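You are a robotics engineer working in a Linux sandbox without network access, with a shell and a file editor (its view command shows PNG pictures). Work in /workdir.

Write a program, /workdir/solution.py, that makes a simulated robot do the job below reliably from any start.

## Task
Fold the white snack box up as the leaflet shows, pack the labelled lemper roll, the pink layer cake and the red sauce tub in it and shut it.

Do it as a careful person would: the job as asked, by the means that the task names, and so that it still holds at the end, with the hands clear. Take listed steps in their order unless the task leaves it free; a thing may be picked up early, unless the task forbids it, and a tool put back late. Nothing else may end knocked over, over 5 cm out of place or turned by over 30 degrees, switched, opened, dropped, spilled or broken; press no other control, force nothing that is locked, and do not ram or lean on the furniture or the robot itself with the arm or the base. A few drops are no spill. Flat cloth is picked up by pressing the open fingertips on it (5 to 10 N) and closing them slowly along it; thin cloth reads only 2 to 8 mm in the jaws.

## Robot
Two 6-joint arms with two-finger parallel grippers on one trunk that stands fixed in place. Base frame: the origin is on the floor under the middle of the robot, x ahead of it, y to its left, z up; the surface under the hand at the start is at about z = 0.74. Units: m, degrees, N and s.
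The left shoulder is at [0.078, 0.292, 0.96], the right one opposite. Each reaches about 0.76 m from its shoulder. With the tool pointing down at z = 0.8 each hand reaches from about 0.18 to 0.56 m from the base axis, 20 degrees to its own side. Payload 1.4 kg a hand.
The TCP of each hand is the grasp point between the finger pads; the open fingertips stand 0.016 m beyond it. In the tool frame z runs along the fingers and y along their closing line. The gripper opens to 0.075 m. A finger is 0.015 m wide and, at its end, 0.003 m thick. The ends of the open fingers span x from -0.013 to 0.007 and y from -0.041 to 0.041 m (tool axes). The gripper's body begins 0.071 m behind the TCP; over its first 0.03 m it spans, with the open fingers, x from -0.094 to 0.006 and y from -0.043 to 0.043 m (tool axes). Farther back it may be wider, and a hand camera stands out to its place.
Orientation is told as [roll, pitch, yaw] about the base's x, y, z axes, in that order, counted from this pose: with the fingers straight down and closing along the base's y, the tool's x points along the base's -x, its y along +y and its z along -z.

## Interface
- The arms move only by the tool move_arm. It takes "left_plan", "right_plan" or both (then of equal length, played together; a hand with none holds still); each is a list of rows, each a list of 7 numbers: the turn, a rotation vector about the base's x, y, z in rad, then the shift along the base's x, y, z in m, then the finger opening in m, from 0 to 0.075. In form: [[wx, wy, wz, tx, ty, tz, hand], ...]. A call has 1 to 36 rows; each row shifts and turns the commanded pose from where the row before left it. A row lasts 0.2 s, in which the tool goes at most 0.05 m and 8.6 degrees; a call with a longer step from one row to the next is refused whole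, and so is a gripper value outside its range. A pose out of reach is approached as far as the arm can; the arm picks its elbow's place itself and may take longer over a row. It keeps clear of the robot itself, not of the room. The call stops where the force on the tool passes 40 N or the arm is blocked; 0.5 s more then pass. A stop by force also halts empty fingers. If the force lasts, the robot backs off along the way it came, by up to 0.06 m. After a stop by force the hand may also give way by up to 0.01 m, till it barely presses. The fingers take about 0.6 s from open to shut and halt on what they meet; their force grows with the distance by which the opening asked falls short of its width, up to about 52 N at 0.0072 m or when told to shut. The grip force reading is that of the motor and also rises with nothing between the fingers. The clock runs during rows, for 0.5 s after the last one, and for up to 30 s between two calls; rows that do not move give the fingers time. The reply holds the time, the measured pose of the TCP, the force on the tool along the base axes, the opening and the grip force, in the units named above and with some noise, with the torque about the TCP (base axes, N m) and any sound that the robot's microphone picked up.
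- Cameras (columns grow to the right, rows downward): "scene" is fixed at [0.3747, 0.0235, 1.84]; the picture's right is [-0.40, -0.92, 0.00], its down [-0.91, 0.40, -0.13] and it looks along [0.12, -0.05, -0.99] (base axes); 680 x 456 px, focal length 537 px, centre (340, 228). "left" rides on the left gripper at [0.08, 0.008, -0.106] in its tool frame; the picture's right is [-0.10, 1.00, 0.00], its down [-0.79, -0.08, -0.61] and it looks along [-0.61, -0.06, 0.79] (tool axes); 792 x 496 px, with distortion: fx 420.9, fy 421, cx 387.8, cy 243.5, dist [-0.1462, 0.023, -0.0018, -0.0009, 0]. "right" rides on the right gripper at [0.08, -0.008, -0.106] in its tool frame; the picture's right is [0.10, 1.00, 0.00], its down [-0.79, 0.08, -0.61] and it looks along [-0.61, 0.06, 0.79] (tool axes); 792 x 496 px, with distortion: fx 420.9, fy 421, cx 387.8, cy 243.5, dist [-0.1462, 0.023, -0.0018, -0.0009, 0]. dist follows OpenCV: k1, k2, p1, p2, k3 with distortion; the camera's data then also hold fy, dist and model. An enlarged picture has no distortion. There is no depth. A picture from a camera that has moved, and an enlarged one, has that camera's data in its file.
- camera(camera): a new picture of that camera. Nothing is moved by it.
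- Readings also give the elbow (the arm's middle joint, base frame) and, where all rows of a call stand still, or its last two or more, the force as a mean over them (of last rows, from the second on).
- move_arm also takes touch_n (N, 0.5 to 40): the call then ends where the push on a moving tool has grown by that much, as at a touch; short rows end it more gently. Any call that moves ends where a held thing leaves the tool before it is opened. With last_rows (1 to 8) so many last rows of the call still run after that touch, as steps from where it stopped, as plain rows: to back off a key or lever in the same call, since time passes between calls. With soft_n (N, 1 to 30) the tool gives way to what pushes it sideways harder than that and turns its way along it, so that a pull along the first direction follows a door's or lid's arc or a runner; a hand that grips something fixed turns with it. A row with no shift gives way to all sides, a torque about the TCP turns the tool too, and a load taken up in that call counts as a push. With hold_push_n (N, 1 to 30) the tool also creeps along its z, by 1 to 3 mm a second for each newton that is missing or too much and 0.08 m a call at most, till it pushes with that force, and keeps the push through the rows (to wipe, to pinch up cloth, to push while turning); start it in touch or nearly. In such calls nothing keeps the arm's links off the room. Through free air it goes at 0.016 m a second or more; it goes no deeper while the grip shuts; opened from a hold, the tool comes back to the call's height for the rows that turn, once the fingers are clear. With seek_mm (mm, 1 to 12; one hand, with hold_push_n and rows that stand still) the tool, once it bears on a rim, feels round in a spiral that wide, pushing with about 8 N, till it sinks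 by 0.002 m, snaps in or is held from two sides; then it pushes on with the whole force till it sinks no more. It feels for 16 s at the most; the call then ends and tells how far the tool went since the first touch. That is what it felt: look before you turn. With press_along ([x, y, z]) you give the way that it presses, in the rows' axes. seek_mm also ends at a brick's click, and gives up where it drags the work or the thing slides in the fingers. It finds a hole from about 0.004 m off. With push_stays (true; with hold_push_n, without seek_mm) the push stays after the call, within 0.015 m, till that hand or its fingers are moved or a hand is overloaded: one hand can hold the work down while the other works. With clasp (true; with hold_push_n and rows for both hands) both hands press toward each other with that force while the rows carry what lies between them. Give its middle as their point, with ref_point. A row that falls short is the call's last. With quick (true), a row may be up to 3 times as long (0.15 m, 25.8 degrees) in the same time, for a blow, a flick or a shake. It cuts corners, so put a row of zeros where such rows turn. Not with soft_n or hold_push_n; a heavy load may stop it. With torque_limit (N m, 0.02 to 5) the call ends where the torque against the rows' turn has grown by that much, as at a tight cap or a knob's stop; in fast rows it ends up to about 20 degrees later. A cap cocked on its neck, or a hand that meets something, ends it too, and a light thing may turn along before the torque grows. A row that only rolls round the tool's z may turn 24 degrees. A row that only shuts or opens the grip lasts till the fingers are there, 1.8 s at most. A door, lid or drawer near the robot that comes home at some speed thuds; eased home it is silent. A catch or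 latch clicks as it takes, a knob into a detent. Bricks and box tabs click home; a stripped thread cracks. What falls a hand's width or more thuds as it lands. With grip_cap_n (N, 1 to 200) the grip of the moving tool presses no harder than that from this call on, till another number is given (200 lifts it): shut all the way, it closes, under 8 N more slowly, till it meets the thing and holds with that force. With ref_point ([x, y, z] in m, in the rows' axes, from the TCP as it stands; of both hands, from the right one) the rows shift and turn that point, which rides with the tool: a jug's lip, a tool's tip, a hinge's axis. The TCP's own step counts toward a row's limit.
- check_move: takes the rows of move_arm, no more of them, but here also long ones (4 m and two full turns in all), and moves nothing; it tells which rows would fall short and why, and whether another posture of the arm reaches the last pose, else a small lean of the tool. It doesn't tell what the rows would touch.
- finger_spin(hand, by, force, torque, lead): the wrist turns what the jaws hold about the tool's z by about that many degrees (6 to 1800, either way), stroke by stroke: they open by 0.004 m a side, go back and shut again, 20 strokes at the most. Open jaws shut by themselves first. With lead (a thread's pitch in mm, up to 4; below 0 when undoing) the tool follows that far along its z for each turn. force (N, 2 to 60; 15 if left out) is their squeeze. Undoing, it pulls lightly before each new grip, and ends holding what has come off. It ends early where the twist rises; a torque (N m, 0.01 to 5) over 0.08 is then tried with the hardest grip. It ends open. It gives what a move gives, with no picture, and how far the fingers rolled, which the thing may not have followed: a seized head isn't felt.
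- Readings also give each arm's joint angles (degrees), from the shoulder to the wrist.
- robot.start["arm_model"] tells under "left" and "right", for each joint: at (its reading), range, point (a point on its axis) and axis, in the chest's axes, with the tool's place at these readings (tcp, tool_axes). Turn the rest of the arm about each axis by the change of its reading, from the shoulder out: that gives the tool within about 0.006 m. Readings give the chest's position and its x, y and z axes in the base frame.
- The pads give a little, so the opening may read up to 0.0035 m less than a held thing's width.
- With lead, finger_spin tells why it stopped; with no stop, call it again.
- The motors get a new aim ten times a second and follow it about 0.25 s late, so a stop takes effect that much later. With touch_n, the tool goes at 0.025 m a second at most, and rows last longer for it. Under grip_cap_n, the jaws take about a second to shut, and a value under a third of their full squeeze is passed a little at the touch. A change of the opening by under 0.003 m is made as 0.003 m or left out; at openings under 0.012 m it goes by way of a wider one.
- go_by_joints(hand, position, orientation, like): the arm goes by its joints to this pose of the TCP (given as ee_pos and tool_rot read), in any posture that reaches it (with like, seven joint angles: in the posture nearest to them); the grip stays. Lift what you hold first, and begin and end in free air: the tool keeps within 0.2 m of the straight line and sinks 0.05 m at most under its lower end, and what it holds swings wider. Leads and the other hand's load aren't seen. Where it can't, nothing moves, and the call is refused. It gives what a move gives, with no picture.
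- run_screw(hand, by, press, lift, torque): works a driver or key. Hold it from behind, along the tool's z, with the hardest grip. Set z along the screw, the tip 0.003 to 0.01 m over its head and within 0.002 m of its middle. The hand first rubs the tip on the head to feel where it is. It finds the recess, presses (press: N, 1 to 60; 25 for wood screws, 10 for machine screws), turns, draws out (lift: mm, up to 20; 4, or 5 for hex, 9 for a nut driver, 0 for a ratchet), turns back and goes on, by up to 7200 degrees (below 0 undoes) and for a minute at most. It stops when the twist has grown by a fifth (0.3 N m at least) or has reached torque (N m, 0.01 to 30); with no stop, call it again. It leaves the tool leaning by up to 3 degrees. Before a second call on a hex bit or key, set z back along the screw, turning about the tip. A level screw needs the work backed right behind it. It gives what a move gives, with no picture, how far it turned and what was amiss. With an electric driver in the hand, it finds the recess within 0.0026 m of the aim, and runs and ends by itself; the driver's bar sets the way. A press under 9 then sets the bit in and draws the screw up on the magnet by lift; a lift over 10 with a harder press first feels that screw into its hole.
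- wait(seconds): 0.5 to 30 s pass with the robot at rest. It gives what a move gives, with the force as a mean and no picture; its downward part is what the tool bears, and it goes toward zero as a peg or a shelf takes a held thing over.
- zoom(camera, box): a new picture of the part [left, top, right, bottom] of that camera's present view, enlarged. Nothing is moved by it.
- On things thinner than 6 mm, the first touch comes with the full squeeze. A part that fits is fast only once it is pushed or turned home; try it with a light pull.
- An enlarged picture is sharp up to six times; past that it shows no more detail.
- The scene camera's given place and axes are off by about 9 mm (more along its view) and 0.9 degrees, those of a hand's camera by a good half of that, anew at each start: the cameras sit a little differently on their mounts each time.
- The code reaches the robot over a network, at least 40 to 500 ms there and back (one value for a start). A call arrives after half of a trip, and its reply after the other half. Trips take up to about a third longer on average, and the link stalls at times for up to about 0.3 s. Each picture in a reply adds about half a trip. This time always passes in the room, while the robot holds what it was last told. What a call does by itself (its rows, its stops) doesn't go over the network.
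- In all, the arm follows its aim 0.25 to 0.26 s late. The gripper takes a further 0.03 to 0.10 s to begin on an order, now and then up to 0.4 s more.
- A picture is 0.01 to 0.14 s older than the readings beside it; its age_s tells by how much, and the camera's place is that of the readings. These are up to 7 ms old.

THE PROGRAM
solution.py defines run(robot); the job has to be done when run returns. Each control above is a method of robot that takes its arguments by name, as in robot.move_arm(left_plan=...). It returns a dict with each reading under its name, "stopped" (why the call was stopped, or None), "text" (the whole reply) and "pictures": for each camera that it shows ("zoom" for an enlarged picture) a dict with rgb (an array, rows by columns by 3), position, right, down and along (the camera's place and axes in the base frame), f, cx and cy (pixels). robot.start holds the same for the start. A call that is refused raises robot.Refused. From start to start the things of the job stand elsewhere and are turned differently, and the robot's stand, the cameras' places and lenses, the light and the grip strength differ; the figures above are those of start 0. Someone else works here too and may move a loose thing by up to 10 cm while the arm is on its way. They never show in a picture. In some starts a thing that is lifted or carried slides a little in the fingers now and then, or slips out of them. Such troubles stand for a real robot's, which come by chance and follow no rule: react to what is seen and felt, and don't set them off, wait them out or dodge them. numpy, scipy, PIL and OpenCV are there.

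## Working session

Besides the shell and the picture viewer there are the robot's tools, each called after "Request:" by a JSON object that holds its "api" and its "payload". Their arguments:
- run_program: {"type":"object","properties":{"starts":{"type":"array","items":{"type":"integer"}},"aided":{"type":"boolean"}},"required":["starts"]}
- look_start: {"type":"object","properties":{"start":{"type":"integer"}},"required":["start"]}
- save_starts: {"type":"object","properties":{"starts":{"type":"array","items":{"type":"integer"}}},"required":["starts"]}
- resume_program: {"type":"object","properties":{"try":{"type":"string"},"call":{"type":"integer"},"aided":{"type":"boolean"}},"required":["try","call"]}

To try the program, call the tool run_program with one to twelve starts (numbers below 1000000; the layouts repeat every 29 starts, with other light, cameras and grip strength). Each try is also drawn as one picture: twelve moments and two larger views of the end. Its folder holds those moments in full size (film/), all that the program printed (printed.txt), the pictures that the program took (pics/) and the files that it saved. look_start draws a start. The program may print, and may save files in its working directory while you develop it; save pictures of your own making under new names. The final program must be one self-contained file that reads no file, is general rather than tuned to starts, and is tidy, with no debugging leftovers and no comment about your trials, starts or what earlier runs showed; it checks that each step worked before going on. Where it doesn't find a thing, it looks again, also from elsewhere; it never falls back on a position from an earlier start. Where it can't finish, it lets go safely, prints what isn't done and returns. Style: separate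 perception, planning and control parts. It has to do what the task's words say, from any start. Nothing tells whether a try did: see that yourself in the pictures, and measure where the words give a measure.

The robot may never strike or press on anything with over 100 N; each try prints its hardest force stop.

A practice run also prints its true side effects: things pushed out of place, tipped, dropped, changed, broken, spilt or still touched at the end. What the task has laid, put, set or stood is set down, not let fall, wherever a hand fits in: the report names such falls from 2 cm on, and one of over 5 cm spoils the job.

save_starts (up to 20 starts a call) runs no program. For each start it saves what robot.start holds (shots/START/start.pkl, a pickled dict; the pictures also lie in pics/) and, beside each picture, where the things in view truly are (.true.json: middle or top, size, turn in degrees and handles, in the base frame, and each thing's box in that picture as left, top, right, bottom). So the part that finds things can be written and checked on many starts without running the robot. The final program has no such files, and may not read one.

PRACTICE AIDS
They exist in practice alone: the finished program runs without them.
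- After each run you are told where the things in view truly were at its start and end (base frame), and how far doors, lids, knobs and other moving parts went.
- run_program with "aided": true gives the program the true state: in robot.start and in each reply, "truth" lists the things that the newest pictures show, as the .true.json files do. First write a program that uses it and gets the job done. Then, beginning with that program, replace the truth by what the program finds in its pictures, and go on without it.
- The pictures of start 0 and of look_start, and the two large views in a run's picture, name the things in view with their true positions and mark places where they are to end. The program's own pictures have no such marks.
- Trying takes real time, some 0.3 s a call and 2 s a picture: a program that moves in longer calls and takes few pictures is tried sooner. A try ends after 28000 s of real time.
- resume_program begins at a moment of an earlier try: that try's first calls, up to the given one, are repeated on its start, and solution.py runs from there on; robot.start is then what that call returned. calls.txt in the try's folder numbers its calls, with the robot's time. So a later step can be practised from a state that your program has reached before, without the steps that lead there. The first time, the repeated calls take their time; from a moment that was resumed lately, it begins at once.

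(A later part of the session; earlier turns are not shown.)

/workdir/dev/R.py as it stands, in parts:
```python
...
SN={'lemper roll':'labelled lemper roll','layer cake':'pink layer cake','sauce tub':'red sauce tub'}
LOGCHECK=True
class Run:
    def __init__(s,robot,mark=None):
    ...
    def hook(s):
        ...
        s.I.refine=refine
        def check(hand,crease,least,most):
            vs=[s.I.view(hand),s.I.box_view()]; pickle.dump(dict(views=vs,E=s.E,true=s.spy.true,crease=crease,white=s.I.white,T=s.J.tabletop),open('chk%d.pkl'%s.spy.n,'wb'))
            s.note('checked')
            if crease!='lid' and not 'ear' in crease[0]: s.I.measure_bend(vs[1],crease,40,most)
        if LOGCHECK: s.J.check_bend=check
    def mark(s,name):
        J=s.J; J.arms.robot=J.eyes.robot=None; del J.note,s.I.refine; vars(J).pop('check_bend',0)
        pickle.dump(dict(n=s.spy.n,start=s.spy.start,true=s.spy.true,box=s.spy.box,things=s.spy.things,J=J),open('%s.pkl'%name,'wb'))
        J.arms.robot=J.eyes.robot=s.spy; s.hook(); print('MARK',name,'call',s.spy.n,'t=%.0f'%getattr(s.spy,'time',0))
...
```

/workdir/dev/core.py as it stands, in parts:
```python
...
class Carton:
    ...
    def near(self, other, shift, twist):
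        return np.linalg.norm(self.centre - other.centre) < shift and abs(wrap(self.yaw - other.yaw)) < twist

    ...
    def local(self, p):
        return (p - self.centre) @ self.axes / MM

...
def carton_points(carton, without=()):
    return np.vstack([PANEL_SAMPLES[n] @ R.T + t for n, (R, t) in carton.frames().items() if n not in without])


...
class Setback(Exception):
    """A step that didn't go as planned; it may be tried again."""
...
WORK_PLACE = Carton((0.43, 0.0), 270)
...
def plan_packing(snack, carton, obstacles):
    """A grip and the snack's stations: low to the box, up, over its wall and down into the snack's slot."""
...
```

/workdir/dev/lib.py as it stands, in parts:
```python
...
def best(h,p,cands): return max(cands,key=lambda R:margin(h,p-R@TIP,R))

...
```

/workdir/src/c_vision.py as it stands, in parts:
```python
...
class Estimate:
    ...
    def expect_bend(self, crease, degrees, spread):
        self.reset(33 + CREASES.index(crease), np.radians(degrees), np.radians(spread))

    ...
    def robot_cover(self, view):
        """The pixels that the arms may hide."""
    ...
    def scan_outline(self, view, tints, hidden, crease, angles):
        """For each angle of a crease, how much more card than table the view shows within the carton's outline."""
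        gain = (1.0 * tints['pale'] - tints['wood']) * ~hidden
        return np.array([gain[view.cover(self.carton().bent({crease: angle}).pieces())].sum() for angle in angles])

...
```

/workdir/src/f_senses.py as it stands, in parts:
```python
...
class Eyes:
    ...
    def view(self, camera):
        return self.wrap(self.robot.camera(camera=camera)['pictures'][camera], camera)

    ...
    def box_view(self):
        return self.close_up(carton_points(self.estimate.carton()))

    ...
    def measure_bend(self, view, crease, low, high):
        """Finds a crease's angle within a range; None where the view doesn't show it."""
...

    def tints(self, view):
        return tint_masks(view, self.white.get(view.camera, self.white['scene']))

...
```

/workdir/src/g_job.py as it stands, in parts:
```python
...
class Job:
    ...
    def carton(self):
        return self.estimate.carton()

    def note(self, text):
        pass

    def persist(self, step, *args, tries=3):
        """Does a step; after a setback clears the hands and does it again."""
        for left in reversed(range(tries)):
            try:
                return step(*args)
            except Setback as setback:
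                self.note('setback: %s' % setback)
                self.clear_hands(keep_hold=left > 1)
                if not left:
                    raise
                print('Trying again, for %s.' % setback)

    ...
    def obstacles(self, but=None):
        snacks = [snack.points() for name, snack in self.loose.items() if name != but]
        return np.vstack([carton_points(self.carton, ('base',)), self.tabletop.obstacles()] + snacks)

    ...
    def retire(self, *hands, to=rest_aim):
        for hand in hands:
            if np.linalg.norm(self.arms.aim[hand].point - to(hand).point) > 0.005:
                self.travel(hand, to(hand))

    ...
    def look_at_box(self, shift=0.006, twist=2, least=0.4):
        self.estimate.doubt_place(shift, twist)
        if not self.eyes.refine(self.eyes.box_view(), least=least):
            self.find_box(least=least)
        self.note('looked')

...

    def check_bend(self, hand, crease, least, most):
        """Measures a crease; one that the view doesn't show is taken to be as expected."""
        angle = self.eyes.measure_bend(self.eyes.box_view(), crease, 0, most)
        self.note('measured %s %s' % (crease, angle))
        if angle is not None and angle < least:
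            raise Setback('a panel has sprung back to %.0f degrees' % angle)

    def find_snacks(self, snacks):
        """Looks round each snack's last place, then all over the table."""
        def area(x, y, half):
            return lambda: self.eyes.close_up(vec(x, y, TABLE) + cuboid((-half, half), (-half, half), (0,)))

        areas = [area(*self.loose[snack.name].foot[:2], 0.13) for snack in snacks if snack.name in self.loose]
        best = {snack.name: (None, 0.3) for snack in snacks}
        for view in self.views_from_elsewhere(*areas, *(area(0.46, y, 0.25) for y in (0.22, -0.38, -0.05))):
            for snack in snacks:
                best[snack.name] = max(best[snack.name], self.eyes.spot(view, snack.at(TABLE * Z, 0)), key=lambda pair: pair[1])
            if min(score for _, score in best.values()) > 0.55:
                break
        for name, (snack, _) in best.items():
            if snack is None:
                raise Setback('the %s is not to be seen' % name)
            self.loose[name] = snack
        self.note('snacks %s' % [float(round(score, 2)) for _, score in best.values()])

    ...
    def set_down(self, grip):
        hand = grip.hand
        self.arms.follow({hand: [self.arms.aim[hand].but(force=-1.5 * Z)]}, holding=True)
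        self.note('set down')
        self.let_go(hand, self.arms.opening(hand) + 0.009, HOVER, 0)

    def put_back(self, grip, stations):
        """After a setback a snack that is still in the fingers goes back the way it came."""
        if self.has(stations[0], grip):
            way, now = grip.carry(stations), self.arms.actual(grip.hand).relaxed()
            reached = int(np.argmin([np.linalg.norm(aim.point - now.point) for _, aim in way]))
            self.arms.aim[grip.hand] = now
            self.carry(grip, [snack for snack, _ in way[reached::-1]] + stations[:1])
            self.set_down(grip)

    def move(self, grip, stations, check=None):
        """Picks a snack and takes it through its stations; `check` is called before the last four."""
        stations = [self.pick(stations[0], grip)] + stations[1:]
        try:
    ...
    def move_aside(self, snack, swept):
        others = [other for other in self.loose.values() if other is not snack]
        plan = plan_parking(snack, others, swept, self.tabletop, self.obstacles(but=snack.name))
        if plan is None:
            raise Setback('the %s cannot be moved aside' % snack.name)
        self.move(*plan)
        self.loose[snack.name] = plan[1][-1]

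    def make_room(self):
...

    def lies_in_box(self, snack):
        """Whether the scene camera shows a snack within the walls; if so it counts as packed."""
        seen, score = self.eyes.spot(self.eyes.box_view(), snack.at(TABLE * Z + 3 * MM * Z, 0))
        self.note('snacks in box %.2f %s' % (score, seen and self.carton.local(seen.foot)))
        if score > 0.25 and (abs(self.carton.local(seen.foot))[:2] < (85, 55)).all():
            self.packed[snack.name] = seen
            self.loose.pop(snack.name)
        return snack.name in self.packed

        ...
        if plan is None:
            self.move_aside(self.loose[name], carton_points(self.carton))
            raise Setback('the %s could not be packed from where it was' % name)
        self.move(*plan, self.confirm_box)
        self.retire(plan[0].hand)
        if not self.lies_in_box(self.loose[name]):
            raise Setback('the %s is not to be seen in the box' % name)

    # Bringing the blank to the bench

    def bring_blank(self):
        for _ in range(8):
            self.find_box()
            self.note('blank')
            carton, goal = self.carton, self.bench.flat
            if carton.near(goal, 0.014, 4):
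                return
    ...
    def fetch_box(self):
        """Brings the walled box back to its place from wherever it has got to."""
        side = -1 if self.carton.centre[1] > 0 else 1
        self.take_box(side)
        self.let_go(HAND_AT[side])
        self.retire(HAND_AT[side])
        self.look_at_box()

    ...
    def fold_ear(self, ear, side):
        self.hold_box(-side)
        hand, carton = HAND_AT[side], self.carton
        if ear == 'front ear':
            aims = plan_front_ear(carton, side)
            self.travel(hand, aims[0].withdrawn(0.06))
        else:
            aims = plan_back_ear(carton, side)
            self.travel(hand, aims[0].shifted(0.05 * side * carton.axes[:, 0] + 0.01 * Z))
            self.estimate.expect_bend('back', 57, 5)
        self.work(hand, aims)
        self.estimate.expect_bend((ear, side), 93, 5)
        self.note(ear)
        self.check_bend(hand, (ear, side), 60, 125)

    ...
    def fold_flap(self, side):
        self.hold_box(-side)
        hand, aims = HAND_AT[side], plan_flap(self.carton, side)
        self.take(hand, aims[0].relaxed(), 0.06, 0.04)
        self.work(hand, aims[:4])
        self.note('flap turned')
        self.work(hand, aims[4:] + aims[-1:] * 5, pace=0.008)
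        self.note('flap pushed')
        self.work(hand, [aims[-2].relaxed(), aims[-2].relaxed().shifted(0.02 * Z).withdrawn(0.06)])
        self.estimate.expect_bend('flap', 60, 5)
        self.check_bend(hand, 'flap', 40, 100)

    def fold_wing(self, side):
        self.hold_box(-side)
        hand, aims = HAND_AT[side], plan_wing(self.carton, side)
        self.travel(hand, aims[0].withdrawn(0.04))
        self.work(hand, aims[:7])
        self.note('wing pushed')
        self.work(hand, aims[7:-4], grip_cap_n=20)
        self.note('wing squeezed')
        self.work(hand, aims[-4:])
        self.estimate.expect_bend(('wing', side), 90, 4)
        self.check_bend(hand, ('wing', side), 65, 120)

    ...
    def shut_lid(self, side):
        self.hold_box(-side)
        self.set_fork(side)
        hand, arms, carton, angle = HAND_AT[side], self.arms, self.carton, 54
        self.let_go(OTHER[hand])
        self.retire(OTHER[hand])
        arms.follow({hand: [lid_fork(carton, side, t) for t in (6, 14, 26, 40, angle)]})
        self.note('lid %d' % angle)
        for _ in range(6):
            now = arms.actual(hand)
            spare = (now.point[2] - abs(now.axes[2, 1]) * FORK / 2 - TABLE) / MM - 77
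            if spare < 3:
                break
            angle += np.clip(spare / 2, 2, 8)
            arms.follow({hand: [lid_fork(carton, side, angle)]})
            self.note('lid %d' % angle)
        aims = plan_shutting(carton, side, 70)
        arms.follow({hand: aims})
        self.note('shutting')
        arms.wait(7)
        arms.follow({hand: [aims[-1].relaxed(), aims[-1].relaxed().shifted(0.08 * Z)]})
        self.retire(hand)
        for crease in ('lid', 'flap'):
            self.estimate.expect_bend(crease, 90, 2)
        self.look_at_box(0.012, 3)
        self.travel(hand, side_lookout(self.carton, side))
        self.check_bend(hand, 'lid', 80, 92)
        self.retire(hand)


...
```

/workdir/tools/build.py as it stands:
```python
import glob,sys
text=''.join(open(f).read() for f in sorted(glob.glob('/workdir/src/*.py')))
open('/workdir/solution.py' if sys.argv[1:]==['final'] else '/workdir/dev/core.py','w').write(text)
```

View /workdir/view/a.png

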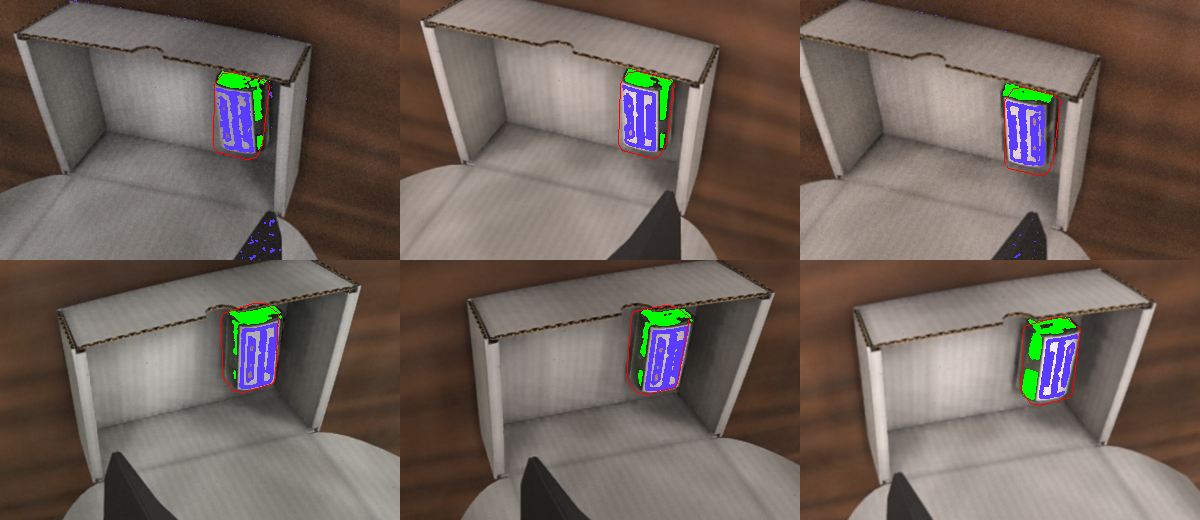

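```bash
cd /workdir && python3 - <<'E'
p='src/g_job.py'; s=open(p).read()
a=s.index("    def lies_in_box("); b=s.index("    # Bringing the blank")
s=s[:a]+'''    def lies_in_box(self, name):
        self.find_snacks([self.loose[name]])
        return (abs(self.carton.local(self.loose[name].foot))[:2] < (85, 55)).all()

    def pack(self, name):
        self.look_at_box()
        if not self.carton.near(WORK_PLACE, 0.03, 9):
            self.fetch_box()
        if not self.lies_in_box(name):
            plan = plan_packing(self.loose[name], self.carton, self.obstacles(but=name))
            if plan is None:
                self.move_aside(self.loose[name], carton_points(self.carton))
                raise Setback('the %s could not be packed from where it was' % name)
            self.move(*plan, self.confirm_box)
            if not self.lies_in_box(name):
                raise Setback('the %s is not in the box' % name)
        self.packed[name] = self.loose.pop(name)

'''+s[b:]
s=s.replace('''            raise
        self.set_down(grip)

''','''            raise
        self.set_down(grip)
        self.loose[stations[0].name] = stations[-1]

''')
s=s.replace('''        self.move(*plan)
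        self.loose[snack.name] = plan[1][-1]
''','''        self.move(*plan)
''')
s=s.replace("if min(score for _, score in best.values()) > 0.55:","if min(score for _, score in best.values()) > 0.5:")
a=s.index("    def check_bend("); b=s.index("    def find_snacks(")
s=s[:a]+'''    def check_bend(self, view, crease, least, most):
        """Measures a crease; one that the view doesn't show is taken to be as expected."""
        angle = self.eyes.measure_bend(view, crease, 0, most)
        self.note('measured %s %s' % (crease, angle))
        if angle is not None and angle < least:
            raise Setback('a panel has sprung back to %.0f degrees' % angle)

'''+s[b:]
s=s.replace("self.check_bend(hand, (ear, side), 60, 125)","self.check_bend(self.eyes.view(hand) if ear == 'front ear' else self.eyes.box_view(), (ear, side), 60, 125)")
s=s.replace("self.check_bend(hand, 'flap'","self.check_bend(self.eyes.view(hand), 'flap'").replace("self.check_bend(hand, ('wing'","self.check_bend(self.eyes.view(hand), ('wing'")
s=s.replace('''        self.check_bend(hand, 'lid', 80, 92)
        self.retire(hand)''','''        angle = self.eyes.measure_by_outline(self.eyes.view(hand), 'lid', 30, 92)
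        self.note('measured lid %s' % angle)
        self.retire(hand)
        if angle < 82:
            self.estimate.expect_bend('lid', angle, 4)
            raise Setback('the lid has sprung open again')''')
s=s.replace("def persist(self, step, *args, tries=3):","def persist(self, step, *args, tries=4):").replace("keep_hold=left > 1","keep_hold=left == tries - 1")
open(p,'w').write(s)
p='src/f_senses.py'; s=open(p).read()
s=s.replace('''    def tints(self, view):''','''    def measure_by_outline(self, view, crease, low, high):
        """Finds a crease's angle within a range from the carton's outline against the table."""
        angles = np.arange(high, low - 0.1, -2.0)
        return angles[self.estimate.scan_outline(view, self.tints(view), self.estimate.robot_cover(view), crease, angles).argmax()]

    def tints(self, view):''')
open(p,'w').write(s)
p='dev/R.py'; s=open(p).read()
a=s.index("        def check(hand"); b=s.index("    def mark(")
s=s[:a]+s[b:]
s=s.replace("; vars(J).pop('check_bend',0)","").replace("LOGCHECK=True\n","")
open(p,'w').write(s)
E
python3 tools/build.py; grep -h " edge \|raised" runs/076_start*/log.txt | sed 's/\[[^]]*\]//g' | cut -c1-150; grep -h "astride\|lid 54\|shutting" runs/076_start*/log.txt | cut -c1-150
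```

```text
#135 edge l(36,-125,0)F(-0,5,-2)o30 r(27,87,3)F(0,0,-20)o75 box d(-15,-8,1) | 
#137 raised l(33,-23,167)F(0,4,-5)o30 r(26,87,3)F(0,-2,-20)o75 box d(-17,24,1) tilt60 | front=8.1 back=59.6 o+=1.6 o-=1.0
#116 edge l(-28,88,4)F(0,-1,-20)o75 r(-38,-126,0)F(0,5,-3)o29 box d(5,-4,-1) | 
#118 raised l(-27,88,4)F(0,-3,-21)o75 r(-37,-25,167)F(-0,4,-5)o29 box d(6,27,-1) tilt60 | front=8.1 back=59.6 o+=1.8 o-=2.0
#140 edge l(36,-125,0)F(-0,5,-2)o29 r(30,87,5)F(-0,-0,-20)o75 box d(-1,-12,1) | 
#142 raised l(35,-25,166)F(0,4,-5)o29 r(31,87,4)F(-0,-2,-20)o75 box d(-3,18,1) tilt59 | front=8.5 back=59.0 o+=2.0 o-=1.6
#94 edge l(35,-126,1)F(0,5,-3)o30 r(30,86,3)F(0,0,-20)o75 box d(-5,-10,1) | 
#96 raised l(34,-6,155)F(0,-0,-0)o30 r(28,84,4)F(0,-2,-20)o75 box d(-5,-11,1) | 
#110 edge l(37,-126,0)F(-0,5,-2)o29 r(28,87,3)F(-0,-0,-20)o75 box d(-5,-10,2) | 
#112 raised l(35,-26,167)F(0,4,-5)o29 r(28,86,4)F(-0,-2,-20)o75 box d(-6,21,2) tilt60 | front=8.2 back=59.3 o+=2.1
#112 edge l(-28,87,7)F(0,-1,-22)o74 r(-36,-125,0)F(0,5,-2)o31 box d(-0,9,1) | 
#114 raised l(-27,87,7)F(0,-3,-22)o74 r(-34,-25,166)F(-0,4,-5)o31 box d(-0,39,2) tilt59 | front=8.2 back=58.8 o-=2.1
#122 edge l(-29,88,5)F(0,-1,-21)o75 r(-37,-126,0)F(-0,5,-2)o30 box d(-4,-8,-2) | 
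#124 raised l(-28,88,5)F(0,-3,-21)o75 r(-36,-27,166)F(-0,4,-5)o30 box d(-4,22,-1) tilt59 | front=8.4 back=58.8 o-=2.1
#112 edge l(35,-126,-1)F(0,5,-2)o29 r(27,86,6)F(-0,-1,-21)o75 box d(-7,5,-1) | 
#114 raised l(32,-25,166)F(1,4,-5)o29 r(25,86,6)F(-0,-3,-21)o75 box d(-7,36,-1) tilt60 | front=8.5 back=59.6 o+=2.0
#125 edge l(-28,87,6)F(0,-1,-21)o75 r(-35,-124,0)F(-0,5,-2)o30 box d(5,-0,0) | 
#127 raised l(-27,87,6)F(0,-3,-21)o75 r(-33,-23,167)F(-0,4,-5)o30 box d(5,31,0) tilt60 | front=8.2 back=59.5 o+=2.0 o-=2.1
#114 edge l(35,-126,0)F(-0,5,-2)o30 r(26,87,6)F(-0,-1,-21)o75 box d(-5,-1,0) | 
#116 raised l(33,-24,167)F(0,4,-5)o30 r(24,87,7)F(-0,-3,-21)o75 box d(-6,31,-1) tilt60 | front=8.3 back=59.7 o+=1.7
#125 edge l(-33,88,4)F(0,-1,-21)o75 r(-37,-125,0)F(0,5,-2)o31 box d(11,1,-0) | 
#127 raised l(-32,88,4)F(0,-2,-21)o75 r(-36,-24,167)F(0,4,-5)o30 box d(12,31,-0) tilt59 | front=8.0 back=59.2 o-=2.1
#325 astride l(-29,31,151)F(0,1,-4)o37 r(88,-19,52)F(1,1,-10)o9 box d(-8,12,-1) | lid=5.9 flap=132.0
#328 lid 54 l(-30,-15,114)F(1,-1,-4)o37 box d(-8,12,-1) | back=91.2 lid=45.0 flap=131.2 r+=88.0?
#332 shutting l(-31,-19,66)F(1,-0,-8)o64 box d(-8,9,0) | lid=91.1 flap=88.6
#304 astride l(-31,34,154)F(1,1,-5)o37 r(93,-16,55)F(-0,2,-12)o9 box d(3,4,-1) | lid=6.1 flap=128.9
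#307 lid 54 l(-29,-18,116)F(1,0,-5)o37 box d(3,4,-1) | back=91.2 lid=47.0 flap=126.3 r+=89.3?
#311 shutting l(-32,-21,66)F(1,-0,-9)o64 box d(-2,-1,1) | front=89.2 lid=91.1 flap=88.6
#300 astride l(-28,38,152)F(-0,-0,-3)o37 r(91,-13,51)F(1,0,-10)o9 box d(-7,6,1) | lid=4.9 flap=133.2
#304 lid 54 l(-28,-17,111)F(0,-2,-2)o37 box d(-6,3,1) | back=91.2 lid=47.3 flap=130.9 r+=87.7?
#308 shutting l(-29,-18,67)F(1,-0,-8)o64 box d(-8,-2,2) | lid=91.1 flap=88.6
#293 astride l(-28,33,146)F(-1,-0,-2)o37 r(92,-13,52)F(1,-1,-9)o9 box d(7,4,-2) | lid=5.7 flap=135.3
#298 lid 54 l(-25,-14,118)F(1,-1,-4)o37 box d(7,2,-1) | back=91.2 lid=42.8 flap=132.0 r+=89.1?
#302 shutting l(-30,-23,66)F(1,0,-9)o63 box d(-0,-6,0) | lid=91.0 flap=88.6
#314 astride l(-28,37,150)F(-1,-0,-3)o36 r(91,-10,53)F(0,1,-11)o9 box d(-0,7,0) | lid=5.7 flap=134.2
#318 lid 54 l(-27,-15,115)F(1,-1,-3)o37 box d(-0,2,1) | back=91.2 lid=44.4 flap=132.8 r+=88.1?
#322 shutting l(-29,-19,66)F(1,-1,-8)o64 box d(-2,-3,1) | lid=91.0 flap=88.6
#299 astride l(-30,36,147)F(-0,-0,-2)o36 r(94,-12,52)F(0,1,-11)o9 box d(1,4,1) | lid=4.2 flap=137.2
#302 lid 54 l(-29,-12,116)F(1,-1,-4)o36 box d(1,0,1) | back=91.2 lid=41.8 flap=135.6 r+=88.2?
#306 shutting l(-30,-20,67)F(1,0,-9)o64 box d(-3,-7,2) | lid=91.1 flap=88.6 w-=89.1
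#311 astride l(-33,31,147)F(1,-0,-4)o37 r(89,-16,56)F(0,3,-13)o9 box d(-1,9,-0) | lid=6.8 flap=133.6
#314 lid 54 l(-31,-20,112)F(1,-1,-4)o37 box d(-2,8,-0) | back=91.2 lid=47.9 flap=129.9 r+=87.5?
#318 shutting l(-35,-22,65)F(1,-0,-9)o64 box d(-2,5,1) | lid=91.0 flap=88.6
```

```bash
cd /workdir; ls src dev tools; wc -l src/*.py; cat solution.py; cat tools/build.py
```

```text
dev:
H.py
L.py
R.py
__pycache__
core.py
fit0.py
kin.py
lay.py
lib.py

src:
a_math.py
b_model.py
c_vision.py
d_plan.py
e_control.py
f_senses.py
g_job.py

tools:
brief.py
build.py
calib.py
calib2.py
dry.py
fingers.py
lag.py
montage.py
plans.py
rect.py
t_start.py
   156 src/a_math.py
   242 src/b_model.py
   503 src/c_vision.py
   652 src/d_plan.py
   146 src/e_control.py
    88 src/f_senses.py
   582 src/g_job.py
  2369 total
import sys,os; sys.path.insert(0,'/workdir/dev')
from R import *
def run(robot):
    main(robot)
import glob,sys
text=''.join(open(f).read() for f in sorted(glob.glob('/workdir/src/*.py')))
open('/workdir/solution.py' if sys.argv[1:]==['final'] else '/workdir/dev/core.py','w').write(text)
```

```bash
cd /workdir; cat src/e_control.py src/f_senses.py; cat dev/R.py; cat tools/brief.py
```

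```text
# ----------------------------------------------------------------------------
# Control
# ----------------------------------------------------------------------------
class Stopped(Setback):
    """The robot ended a move early."""


class Arms:
    """Moves the soft arms: a force is made by commanding a pose beyond the one that the hand is to have."""

    def __init__(self, robot, estimate):
        self.robot, self.estimate, self.reading = robot, estimate, robot.start
        self.command, self.aim, self.clicks = {}, {}, 0
        self.adrift = set(HANDS)
        for hand in HANDS:
            self.anchor(hand, self.reading[hand + '_opening'])

    def joints(self, hand):
        return inverse(hand, np.array(self.reading[hand + '_ee_pos']), from_rpy(self.reading[hand + '_tool_rot']))

    def opening(self, hand):
        return self.reading[hand + '_opening']

    def anchor(self, hand, opening):
        """Takes the pose of a hand that touches nothing as its command."""
        q = self.joints(hand)
        self.command[hand] = q
        self.aim[hand] = aim_of(hand, q + self.estimate.joint_error(hand, q), opening)

    def spring_torques(self, hand):
        return JOINT_STIFFNESS * (self.command[hand] - self.joints(hand))

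    def actual(self, hand):
        """The present aim with the place, axes and force that the hand truly has."""
        q, aim, torques = self.joints(hand), self.aim[hand], self.spring_torques(hand)
        p, R, joints, axes = arm_links(hand, q + self.estimate.joint_error(hand, q) - JOINT_GIVE * torques)
        point = p + R @ aim.offset
        trust = vec(1, 1, 1, 4, 4, 4)
        force = np.linalg.lstsq(np.cross(axes, point - joints) * trust[:, None], torques * trust, rcond=None)[0]
        return aim.but(point=point, axes=R, force=force)

    def command_for(self, hand, aim):
        for near in drawn_in(hand, aim):
            q = near.joints(hand)
            if q is not None:
                q = near.command(hand, q) - self.estimate.joint_error(hand, q)
            if joint_margin(q) > 0:
                return q
        raise Setback('a pose is out of reach of the %s hand' % hand)

    def follow(self, paths, pace=0.012, **options):
        """Leads hands through their lists of aims in step, by at most `pace` metres of command a row."""
        count = max(len(path) for path in paths.values())
        stations = {hand: [self.aim[hand]] + path + path[-1:] * (count - len(path)) for hand, path in paths.items()}
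        steps = {hand: [] for hand in paths}
        for i in range(count):
            ends = {hand: (steps[hand][-1][1] if steps[hand] else self.command[hand],
                           self.command_for(hand, stations[hand][i + 1])) for hand in paths}
            rows = max(self.rows_between(hand, *ends[hand], pace) for hand in paths)
            for hand in paths:
                a, b = stations[hand][i:i + 2]
                slack = ends[hand][0] - self.command_for(hand, a)
                for share in np.linspace(0, 1, rows + 1)[1:]:
                    aim = a.towards(b, share)
                    steps[hand].append((aim, self.command_for(hand, aim) + slack * (1 - share)))
        self.play(steps, **options)

    def swing(self, paths, pace=0.04):
        """Takes hands through their lists of aims in free air, straight by the joints."""
        count = max(len(path) for path in paths.values())
        steps = {hand: [(self.aim[hand], self.command[hand])] for hand in paths}
        for i in range(count):
            aims = {hand: path[min(i, len(path) - 1)] for hand, path in paths.items()}
            ends = {hand: (steps[hand][-1][1], self.command_for(hand, aims[hand])) for hand in paths}
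            rows = max(self.rows_between(hand, *ends[hand], pace) for hand in paths)
            for hand, (a, b) in ends.items():
                steps[hand] += [(aims[hand], a + (b - a) * share) for share in np.linspace(0, 1, rows + 1)[1:]]
        self.play({hand: way[1:] for hand, way in steps.items()})

    @staticmethod
    def rows_between(hand, a, b, pace):
        poses = [forward(hand, a + (b - a) * share) for share in np.linspace(0, 1, 7)]
        shift = max(np.linalg.norm(v[0] - u[0]) for u, v in zip(poses, poses[1:]))
        twist = max(np.linalg.norm(log_rot(v[1] @ u[1].T)) for u, v in zip(poses, poses[1:]))
        return int(np.ceil(6 * max(shift / pace, np.degrees(twist) / min(7.0, 500 * pace), 0.01)))

    def play(self, steps, holding=False, **options):
        """Sends lists of (aim, commanded joints) to the robot, a row each. Unless `holding`, card may leave the fingers.
        Any stop makes the measured poses the commands of both hands."""
        done, lapses = 0, 0
        while done < max(map(len, steps.values())):
            ways = {hand: way[done:done + 36] for hand, way in steps.items()}
            self.ask(self.robot.move_arm, **{hand + '_plan': self.rows(hand, way) for hand, way in ways.items()}, **options)
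            for hand, way in ways.items():
                self.aim[hand], self.command[hand] = way[-1]
            self.clicks += self.reading['text'].count('click')
            stop = self.reading['stopped']
            if stop:
                idle = {hand: [(self.aim[hand], self.command[hand])] * max(map(len, steps.values())) for hand in HANDS}
                self.command, self.adrift = {hand: self.joints(hand) for hand in HANDS}, set(HANDS)
                if holding or 'left the tool' not in stop or lapses > 5:
                    raise Stopped(stop)
                row = done + int(re.search(r'row (\d+)', stop).group(1)) - 1
                steps, done, lapses = self.rejoined({**idle, **steps}, row), 0, lapses + 1
            elif 'out of reach' in self.reading['text']:
                self.adrift.update(steps)
                raise Setback('a pose was out of reach')
            else:
                done += 36

    def rows(self, hand, way):
        poses = [forward(hand, q) for q in [self.command[hand]] + [q for _, q in way]]
        return [[float(v) for v in (*log_rot(b[1] @ a[1].T), *(b[0] - a[0]), aim.opening)]
                for a, b, (aim, _) in zip(poses, poses[1:], way)]

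    def ask(self, control, **arguments):
        try:
            self.reading = control(**arguments)
        except self.robot.Refused as refusal:
            raise Setback('the robot refused a move (%s)' % refusal)

    def wait(self, seconds):
        self.ask(self.robot.wait, seconds=seconds)

    def escape(self, hand, opening):
        """Opens the fingers and lifts the hand straight up, wherever it is."""
        rows = [[0, 0, 0, 0, 0, rise, opening] for rise in [0] * 3 + [0.02] * 6]
        self.ask(self.robot.move_arm, **{hand + '_plan': rows})
        self.anchor(hand, opening)
        self.adrift.add(hand)

    def rejoined(self, steps, row):
        """The steps from a row on, after rows that lead there from the present commands."""
        count = max(self.rows_between(hand, self.command[hand], way[row][1], 0.02) for hand, way in steps.items())
        return {hand: [(way[row][0], self.command[hand] + (way[row][1] - self.command[hand]) * k / count)
                       for k in range(1, count)] + way[row:] for hand, way in steps.items()}

    def realign(self, hand):
        """A stop leaves the robot's command known only roughly; a move to an absolute pose in free air mends that."""
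        if hand in self.adrift:
            position, axes = forward(hand, self.command[hand])
            self.ask(self.robot.go_by_joints, hand=hand, position=position.tolist(), orientation=to_rpy(axes).tolist(),
                     like=self.reading[hand + '_joint angles'])
            self.adrift.discard(hand)


# ----------------------------------------------------------------------------
# Looking
# ----------------------------------------------------------------------------
NEAR_SEARCH = WIDE_SEARCH[1:]
FINE_SEARCH = ((8, (4, 3, 2)), WIDE_SEARCH[-1])


class Eyes:
    """Takes pictures and feeds them to the estimate."""

    def __init__(self, robot, arms):
        self.robot, self.arms, self.estimate = robot, arms, arms.estimate
        self.scene = self.wrap(robot.start['pictures']['scene'], 'scene')
        self.white, self.tabletop = {}, Tabletop()

    def wrap(self, picture, camera):
        view = View(picture, camera, {h: self.arms.joints(h) for h in HANDS}, {h: self.arms.opening(h) for h in HANDS})
        self.estimate.aim_view(view)
        return view

    def view(self, camera):
        return self.wrap(self.robot.camera(camera=camera)['pictures'][camera], camera)

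    def close_up(self, points):
        """An enlarged picture from the scene camera that takes in the points."""
        self.estimate.aim_view(self.scene)
        pixels, size = self.scene.project(points)[0], self.scene.size
        half = size * np.clip(((np.ptp(pixels, axis=0) + 24) / size).max(), 0.17, 1.0) / 2
        middle = np.clip((pixels.min(0) + pixels.max(0)) / 2, half, size - half)
        box = [int(v) for v in (*(middle - half), *(middle + half))]
        return self.wrap(self.robot.zoom(camera='scene', box=box)['pictures']['zoom'], 'scene')

    def box_view(self):
        return self.close_up(carton_points(self.estimate.carton()))

    def refine(self, view, search=NEAR_SEARCH, least=0.55):
        hidden = self.estimate.robot_cover(view)
        fit = self.estimate.fit_carton(view, hidden, self.estimate.x, search)
        if fit is None or fit.score < least:
            return None
        self.estimate.accept(fit)
        if view.camera not in self.white and fit.weight.sum() > 40:
            self.white[view.camera] = card_colour(view, hidden, self.estimate.carton())
        return fit

    def search_box(self, view, twists, least=0.55):
        """Looks for the box all over a view, turned by any of the twists."""
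        found, score = find_carton(view, self.estimate.robot_cover(view), self.estimate.carton(), twists)
        if score < 0.25:
            return None
        known = self.estimate.x.copy(), self.estimate.cov.copy()
        self.estimate.expect_place(found.centre, found.yaw, 0.02, 4)
        fit = self.refine(view, FINE_SEARCH if view.camera == 'scene' else WIDE_SEARCH, least)
        if fit is None:
            self.estimate.x, self.estimate.cov = known
        return fit

    def measure_bend(self, view, crease, low, high):
        """Finds a crease's angle within a range; None where the view doesn't show it."""
        angles = np.arange(low, high + 0.1, 1.0)
        evidence = self.estimate.scan_bend(view, self.estimate.robot_cover(view), crease, angles)
        if evidence.max() < 2:
            return None
        self.estimate.expect_bend(crease, angles[evidence.argmax()], 3)
        self.refine(view, least=0.45)
        return self.estimate.carton().bends[crease]

    def measure_by_outline(self, view, crease, low, high):
        """Finds a crease's angle within a range from the carton's outline against the table."""
        angles = np.arange(high, low - 0.1, -2.0)
        return angles[self.estimate.scan_outline(view, self.tints(view), self.estimate.robot_cover(view), crease, angles).argmax()]

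    def tints(self, view):
        return tint_masks(view, self.white.get(view.camera, self.white['scene']))

    def map_table(self, views):
        for view in views:
            hidden = self.estimate.robot_cover(view)
            self.tabletop.add(view, self.tints(view), hidden)
        self.tabletop.conclude(self.estimate.carton())

    def spot(self, view, snack):
        """A snack as a view shows it, and how well it fits."""
        hidden = self.estimate.robot_cover(view)
        card = view.cover(self.estimate.carton().pieces(), 2)
        return find_snack(view, self.tints(view), hidden, card, snack, self.tabletop)
"""step runner with logging for the whole pipeline"""
import pickle,sys,time,os,traceback,contextlib,glob
from H import *
SN={'lemper roll':'labelled lemper roll','layer cake':'pink layer cake','sauce tub':'red sauce tub'}
class Run:
    def __init__(s,robot,mark=None):
        if mark:
            m=pickle.load(open('/workdir/runs/'+mark+'.pkl','rb')); s.spy=Spy(robot,m['n'],m['start'],m['true'],m['box']); s.spy.things=m['things']; s.J=m['J']
            s.J.arms.robot=s.J.eyes.robot=s.spy
        else:
            s.spy=Spy(robot); s.J=Job(s.spy)
        s.A,s.E,s.I=s.J.arms,s.J.estimate,s.J.eyes; s.last=dict(s.spy.true); s.k=0; s.said={}; s.hook()
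    def hook(s):
        s.J.note=s.note
        def refine(view,*a,**k):
            f=Eyes.refine(s.I,view,*a,**k); s.k+=1
            g=f or s.E.fit_carton(view,s.E.robot_cover(view),s.E.x,a[0] if a else NEAR_SEARCH)
            print('[%d%s %s%s]'%(s.k,view.camera[0],g and '%.2f w%d'%(g.score,g.weight.sum()),'' if f else ' REJECTED'),end=''); Image.fromarray(draw_fit(view,g,s.E.robot_cover(view))).save('fit%02d.jpg'%s.k); return f
        s.I.refine=refine
    def mark(s,name):
        J=s.J; J.arms.robot=J.eyes.robot=None; del J.note,s.I.refine
        pickle.dump(dict(n=s.spy.n,start=s.spy.start,true=s.spy.true,box=s.spy.box,things=s.spy.things,J=J),open('%s.pkl'%name,'wb'))
        J.arms.robot=J.eyes.robot=s.spy; s.hook(); print('MARK',name,'call',s.spy.n,'t=%.0f'%getattr(s.spy,'time',0))
    def note(s,text):
        C=s.E.carton()
        if text.startswith('setback'): print('!!',' < '.join('%s:%d'%(x.name,x.lineno) for x in traceback.extract_tb(sys.exc_info()[2])[:0:-1]))
        if text.startswith('measured'):
            k=eval(text[9:text.rindex(' ')]) if '(' in text else text.split()[1]; v=text.split()[-1]; text='measured %s %s true %s'%(tag(k),v[:4],s.spy.angles(k))
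        if not text.startswith(('snacks','seen','gripped','set down','trouble')): Lab.note(s,text)
        else:
            print('#%d %s'%(s.spy.n,text),end='')
            for n,k in {**s.J.loose,**s.J.packed}.items():
                t=s.spy.things.get(SN[n]); key=(tuple(k.foot),t and tuple(t['centre'])); same=s.said.get(n)==key; s.said[n]=key
                if t and not same: print(' %s at %s err(%.0f,%.0f,%.0f) z%.0f tilt%s'%(n[-4:],(np.array(t['centre'][:2])*1e3).round().astype(int),*((k.foot-t['centre'])[:2]*1e3),0 if k.round else wrap(k.yaw-t['yaw'],180),(t['centre'][2]-TABLE-k.size[2]/2)*1e3,t.get('tilt')),end='')
            print(' open',[round(s.A.opening(h)*1e3,1) for h in HANDS])
        if text=='looked':
            bad=['%s %.0f/%.0f'%(tag(k),C.bends[k],v) for k,v in s.spy.true.items() if abs(C.bends[k]-v)>5 and k in s.spy.seen]
            if bad: print('      est/true',', '.join(bad))
def main(robot,last=99,mark=None):
    """mark='075/13': go on after step 13 of run 075 at this start"""
    with open('log.txt','w',buffering=1) as f, contextlib.redirect_stdout(f):
        R=Run(robot,mark and mark.replace('/','_start%s/'%os.getcwd().split('start')[-1])); first=int(mark.split('/')[1])+1 if mark else 0; res='ok'
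        for i,(name,step) in list(enumerate(job_steps(R.J)))[first:last+1]:
            print('==',i,name)
            try: R.J.persist(step); R.mark(i)
            except Exception as e:
                print('!!',' < '.join('%s:%d'%(x.name,x.lineno) for x in traceback.extract_tb(e.__traceback__)[:1:-1]),repr(e)); res='FAILED in %d %s at call %d: %r'%(i,name,R.spy.n,e); R.I.view('scene'); R.note('failed'); break
            if i==0: T=R.J.tabletop; print('side',R.J.bench.side); m=np.dstack([T.bare*90+(T.extent>0)*60,(T.extent>0)*100,T.covered*80]).astype(np.uint8); m[T.cells(T.fixtures)]=255; Image.fromarray(m[::-1,::-1]).save('map.png')
        R.I.view('scene'); print('END',res,'|',R.spy.angles())
    print(res,'| setbacks',open('log.txt').read().count('setback:'),'|',R.spy.angles(*[k for k in ('lid','flap') if k in R.spy.true]))
"""brief.py RUN: setbacks, notes and results of a batch"""
import sys,glob,re
for f in sorted(glob.glob('/workdir/runs/%s_*/log.txt'%sys.argv[1])):
    print('=====',f.split('/')[-2]); step=''
    for l in open(f):
        l=re.sub(r'\[\d+[slr] [\d.]+ w\d+\]','',l.rstrip())
        if l.startswith('=='): step=l[3:5]
        if 'NOTE' in l and re.search(r'heard: (click|thud)(, click)*\.?$|left the tool|arrived',l) and 'thud' not in l: continue
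        if re.search(r'!!|setback|NOTE|END|trouble'+''.join('|'+a for a in sys.argv[2:]),l): print(step,l[:230])
```

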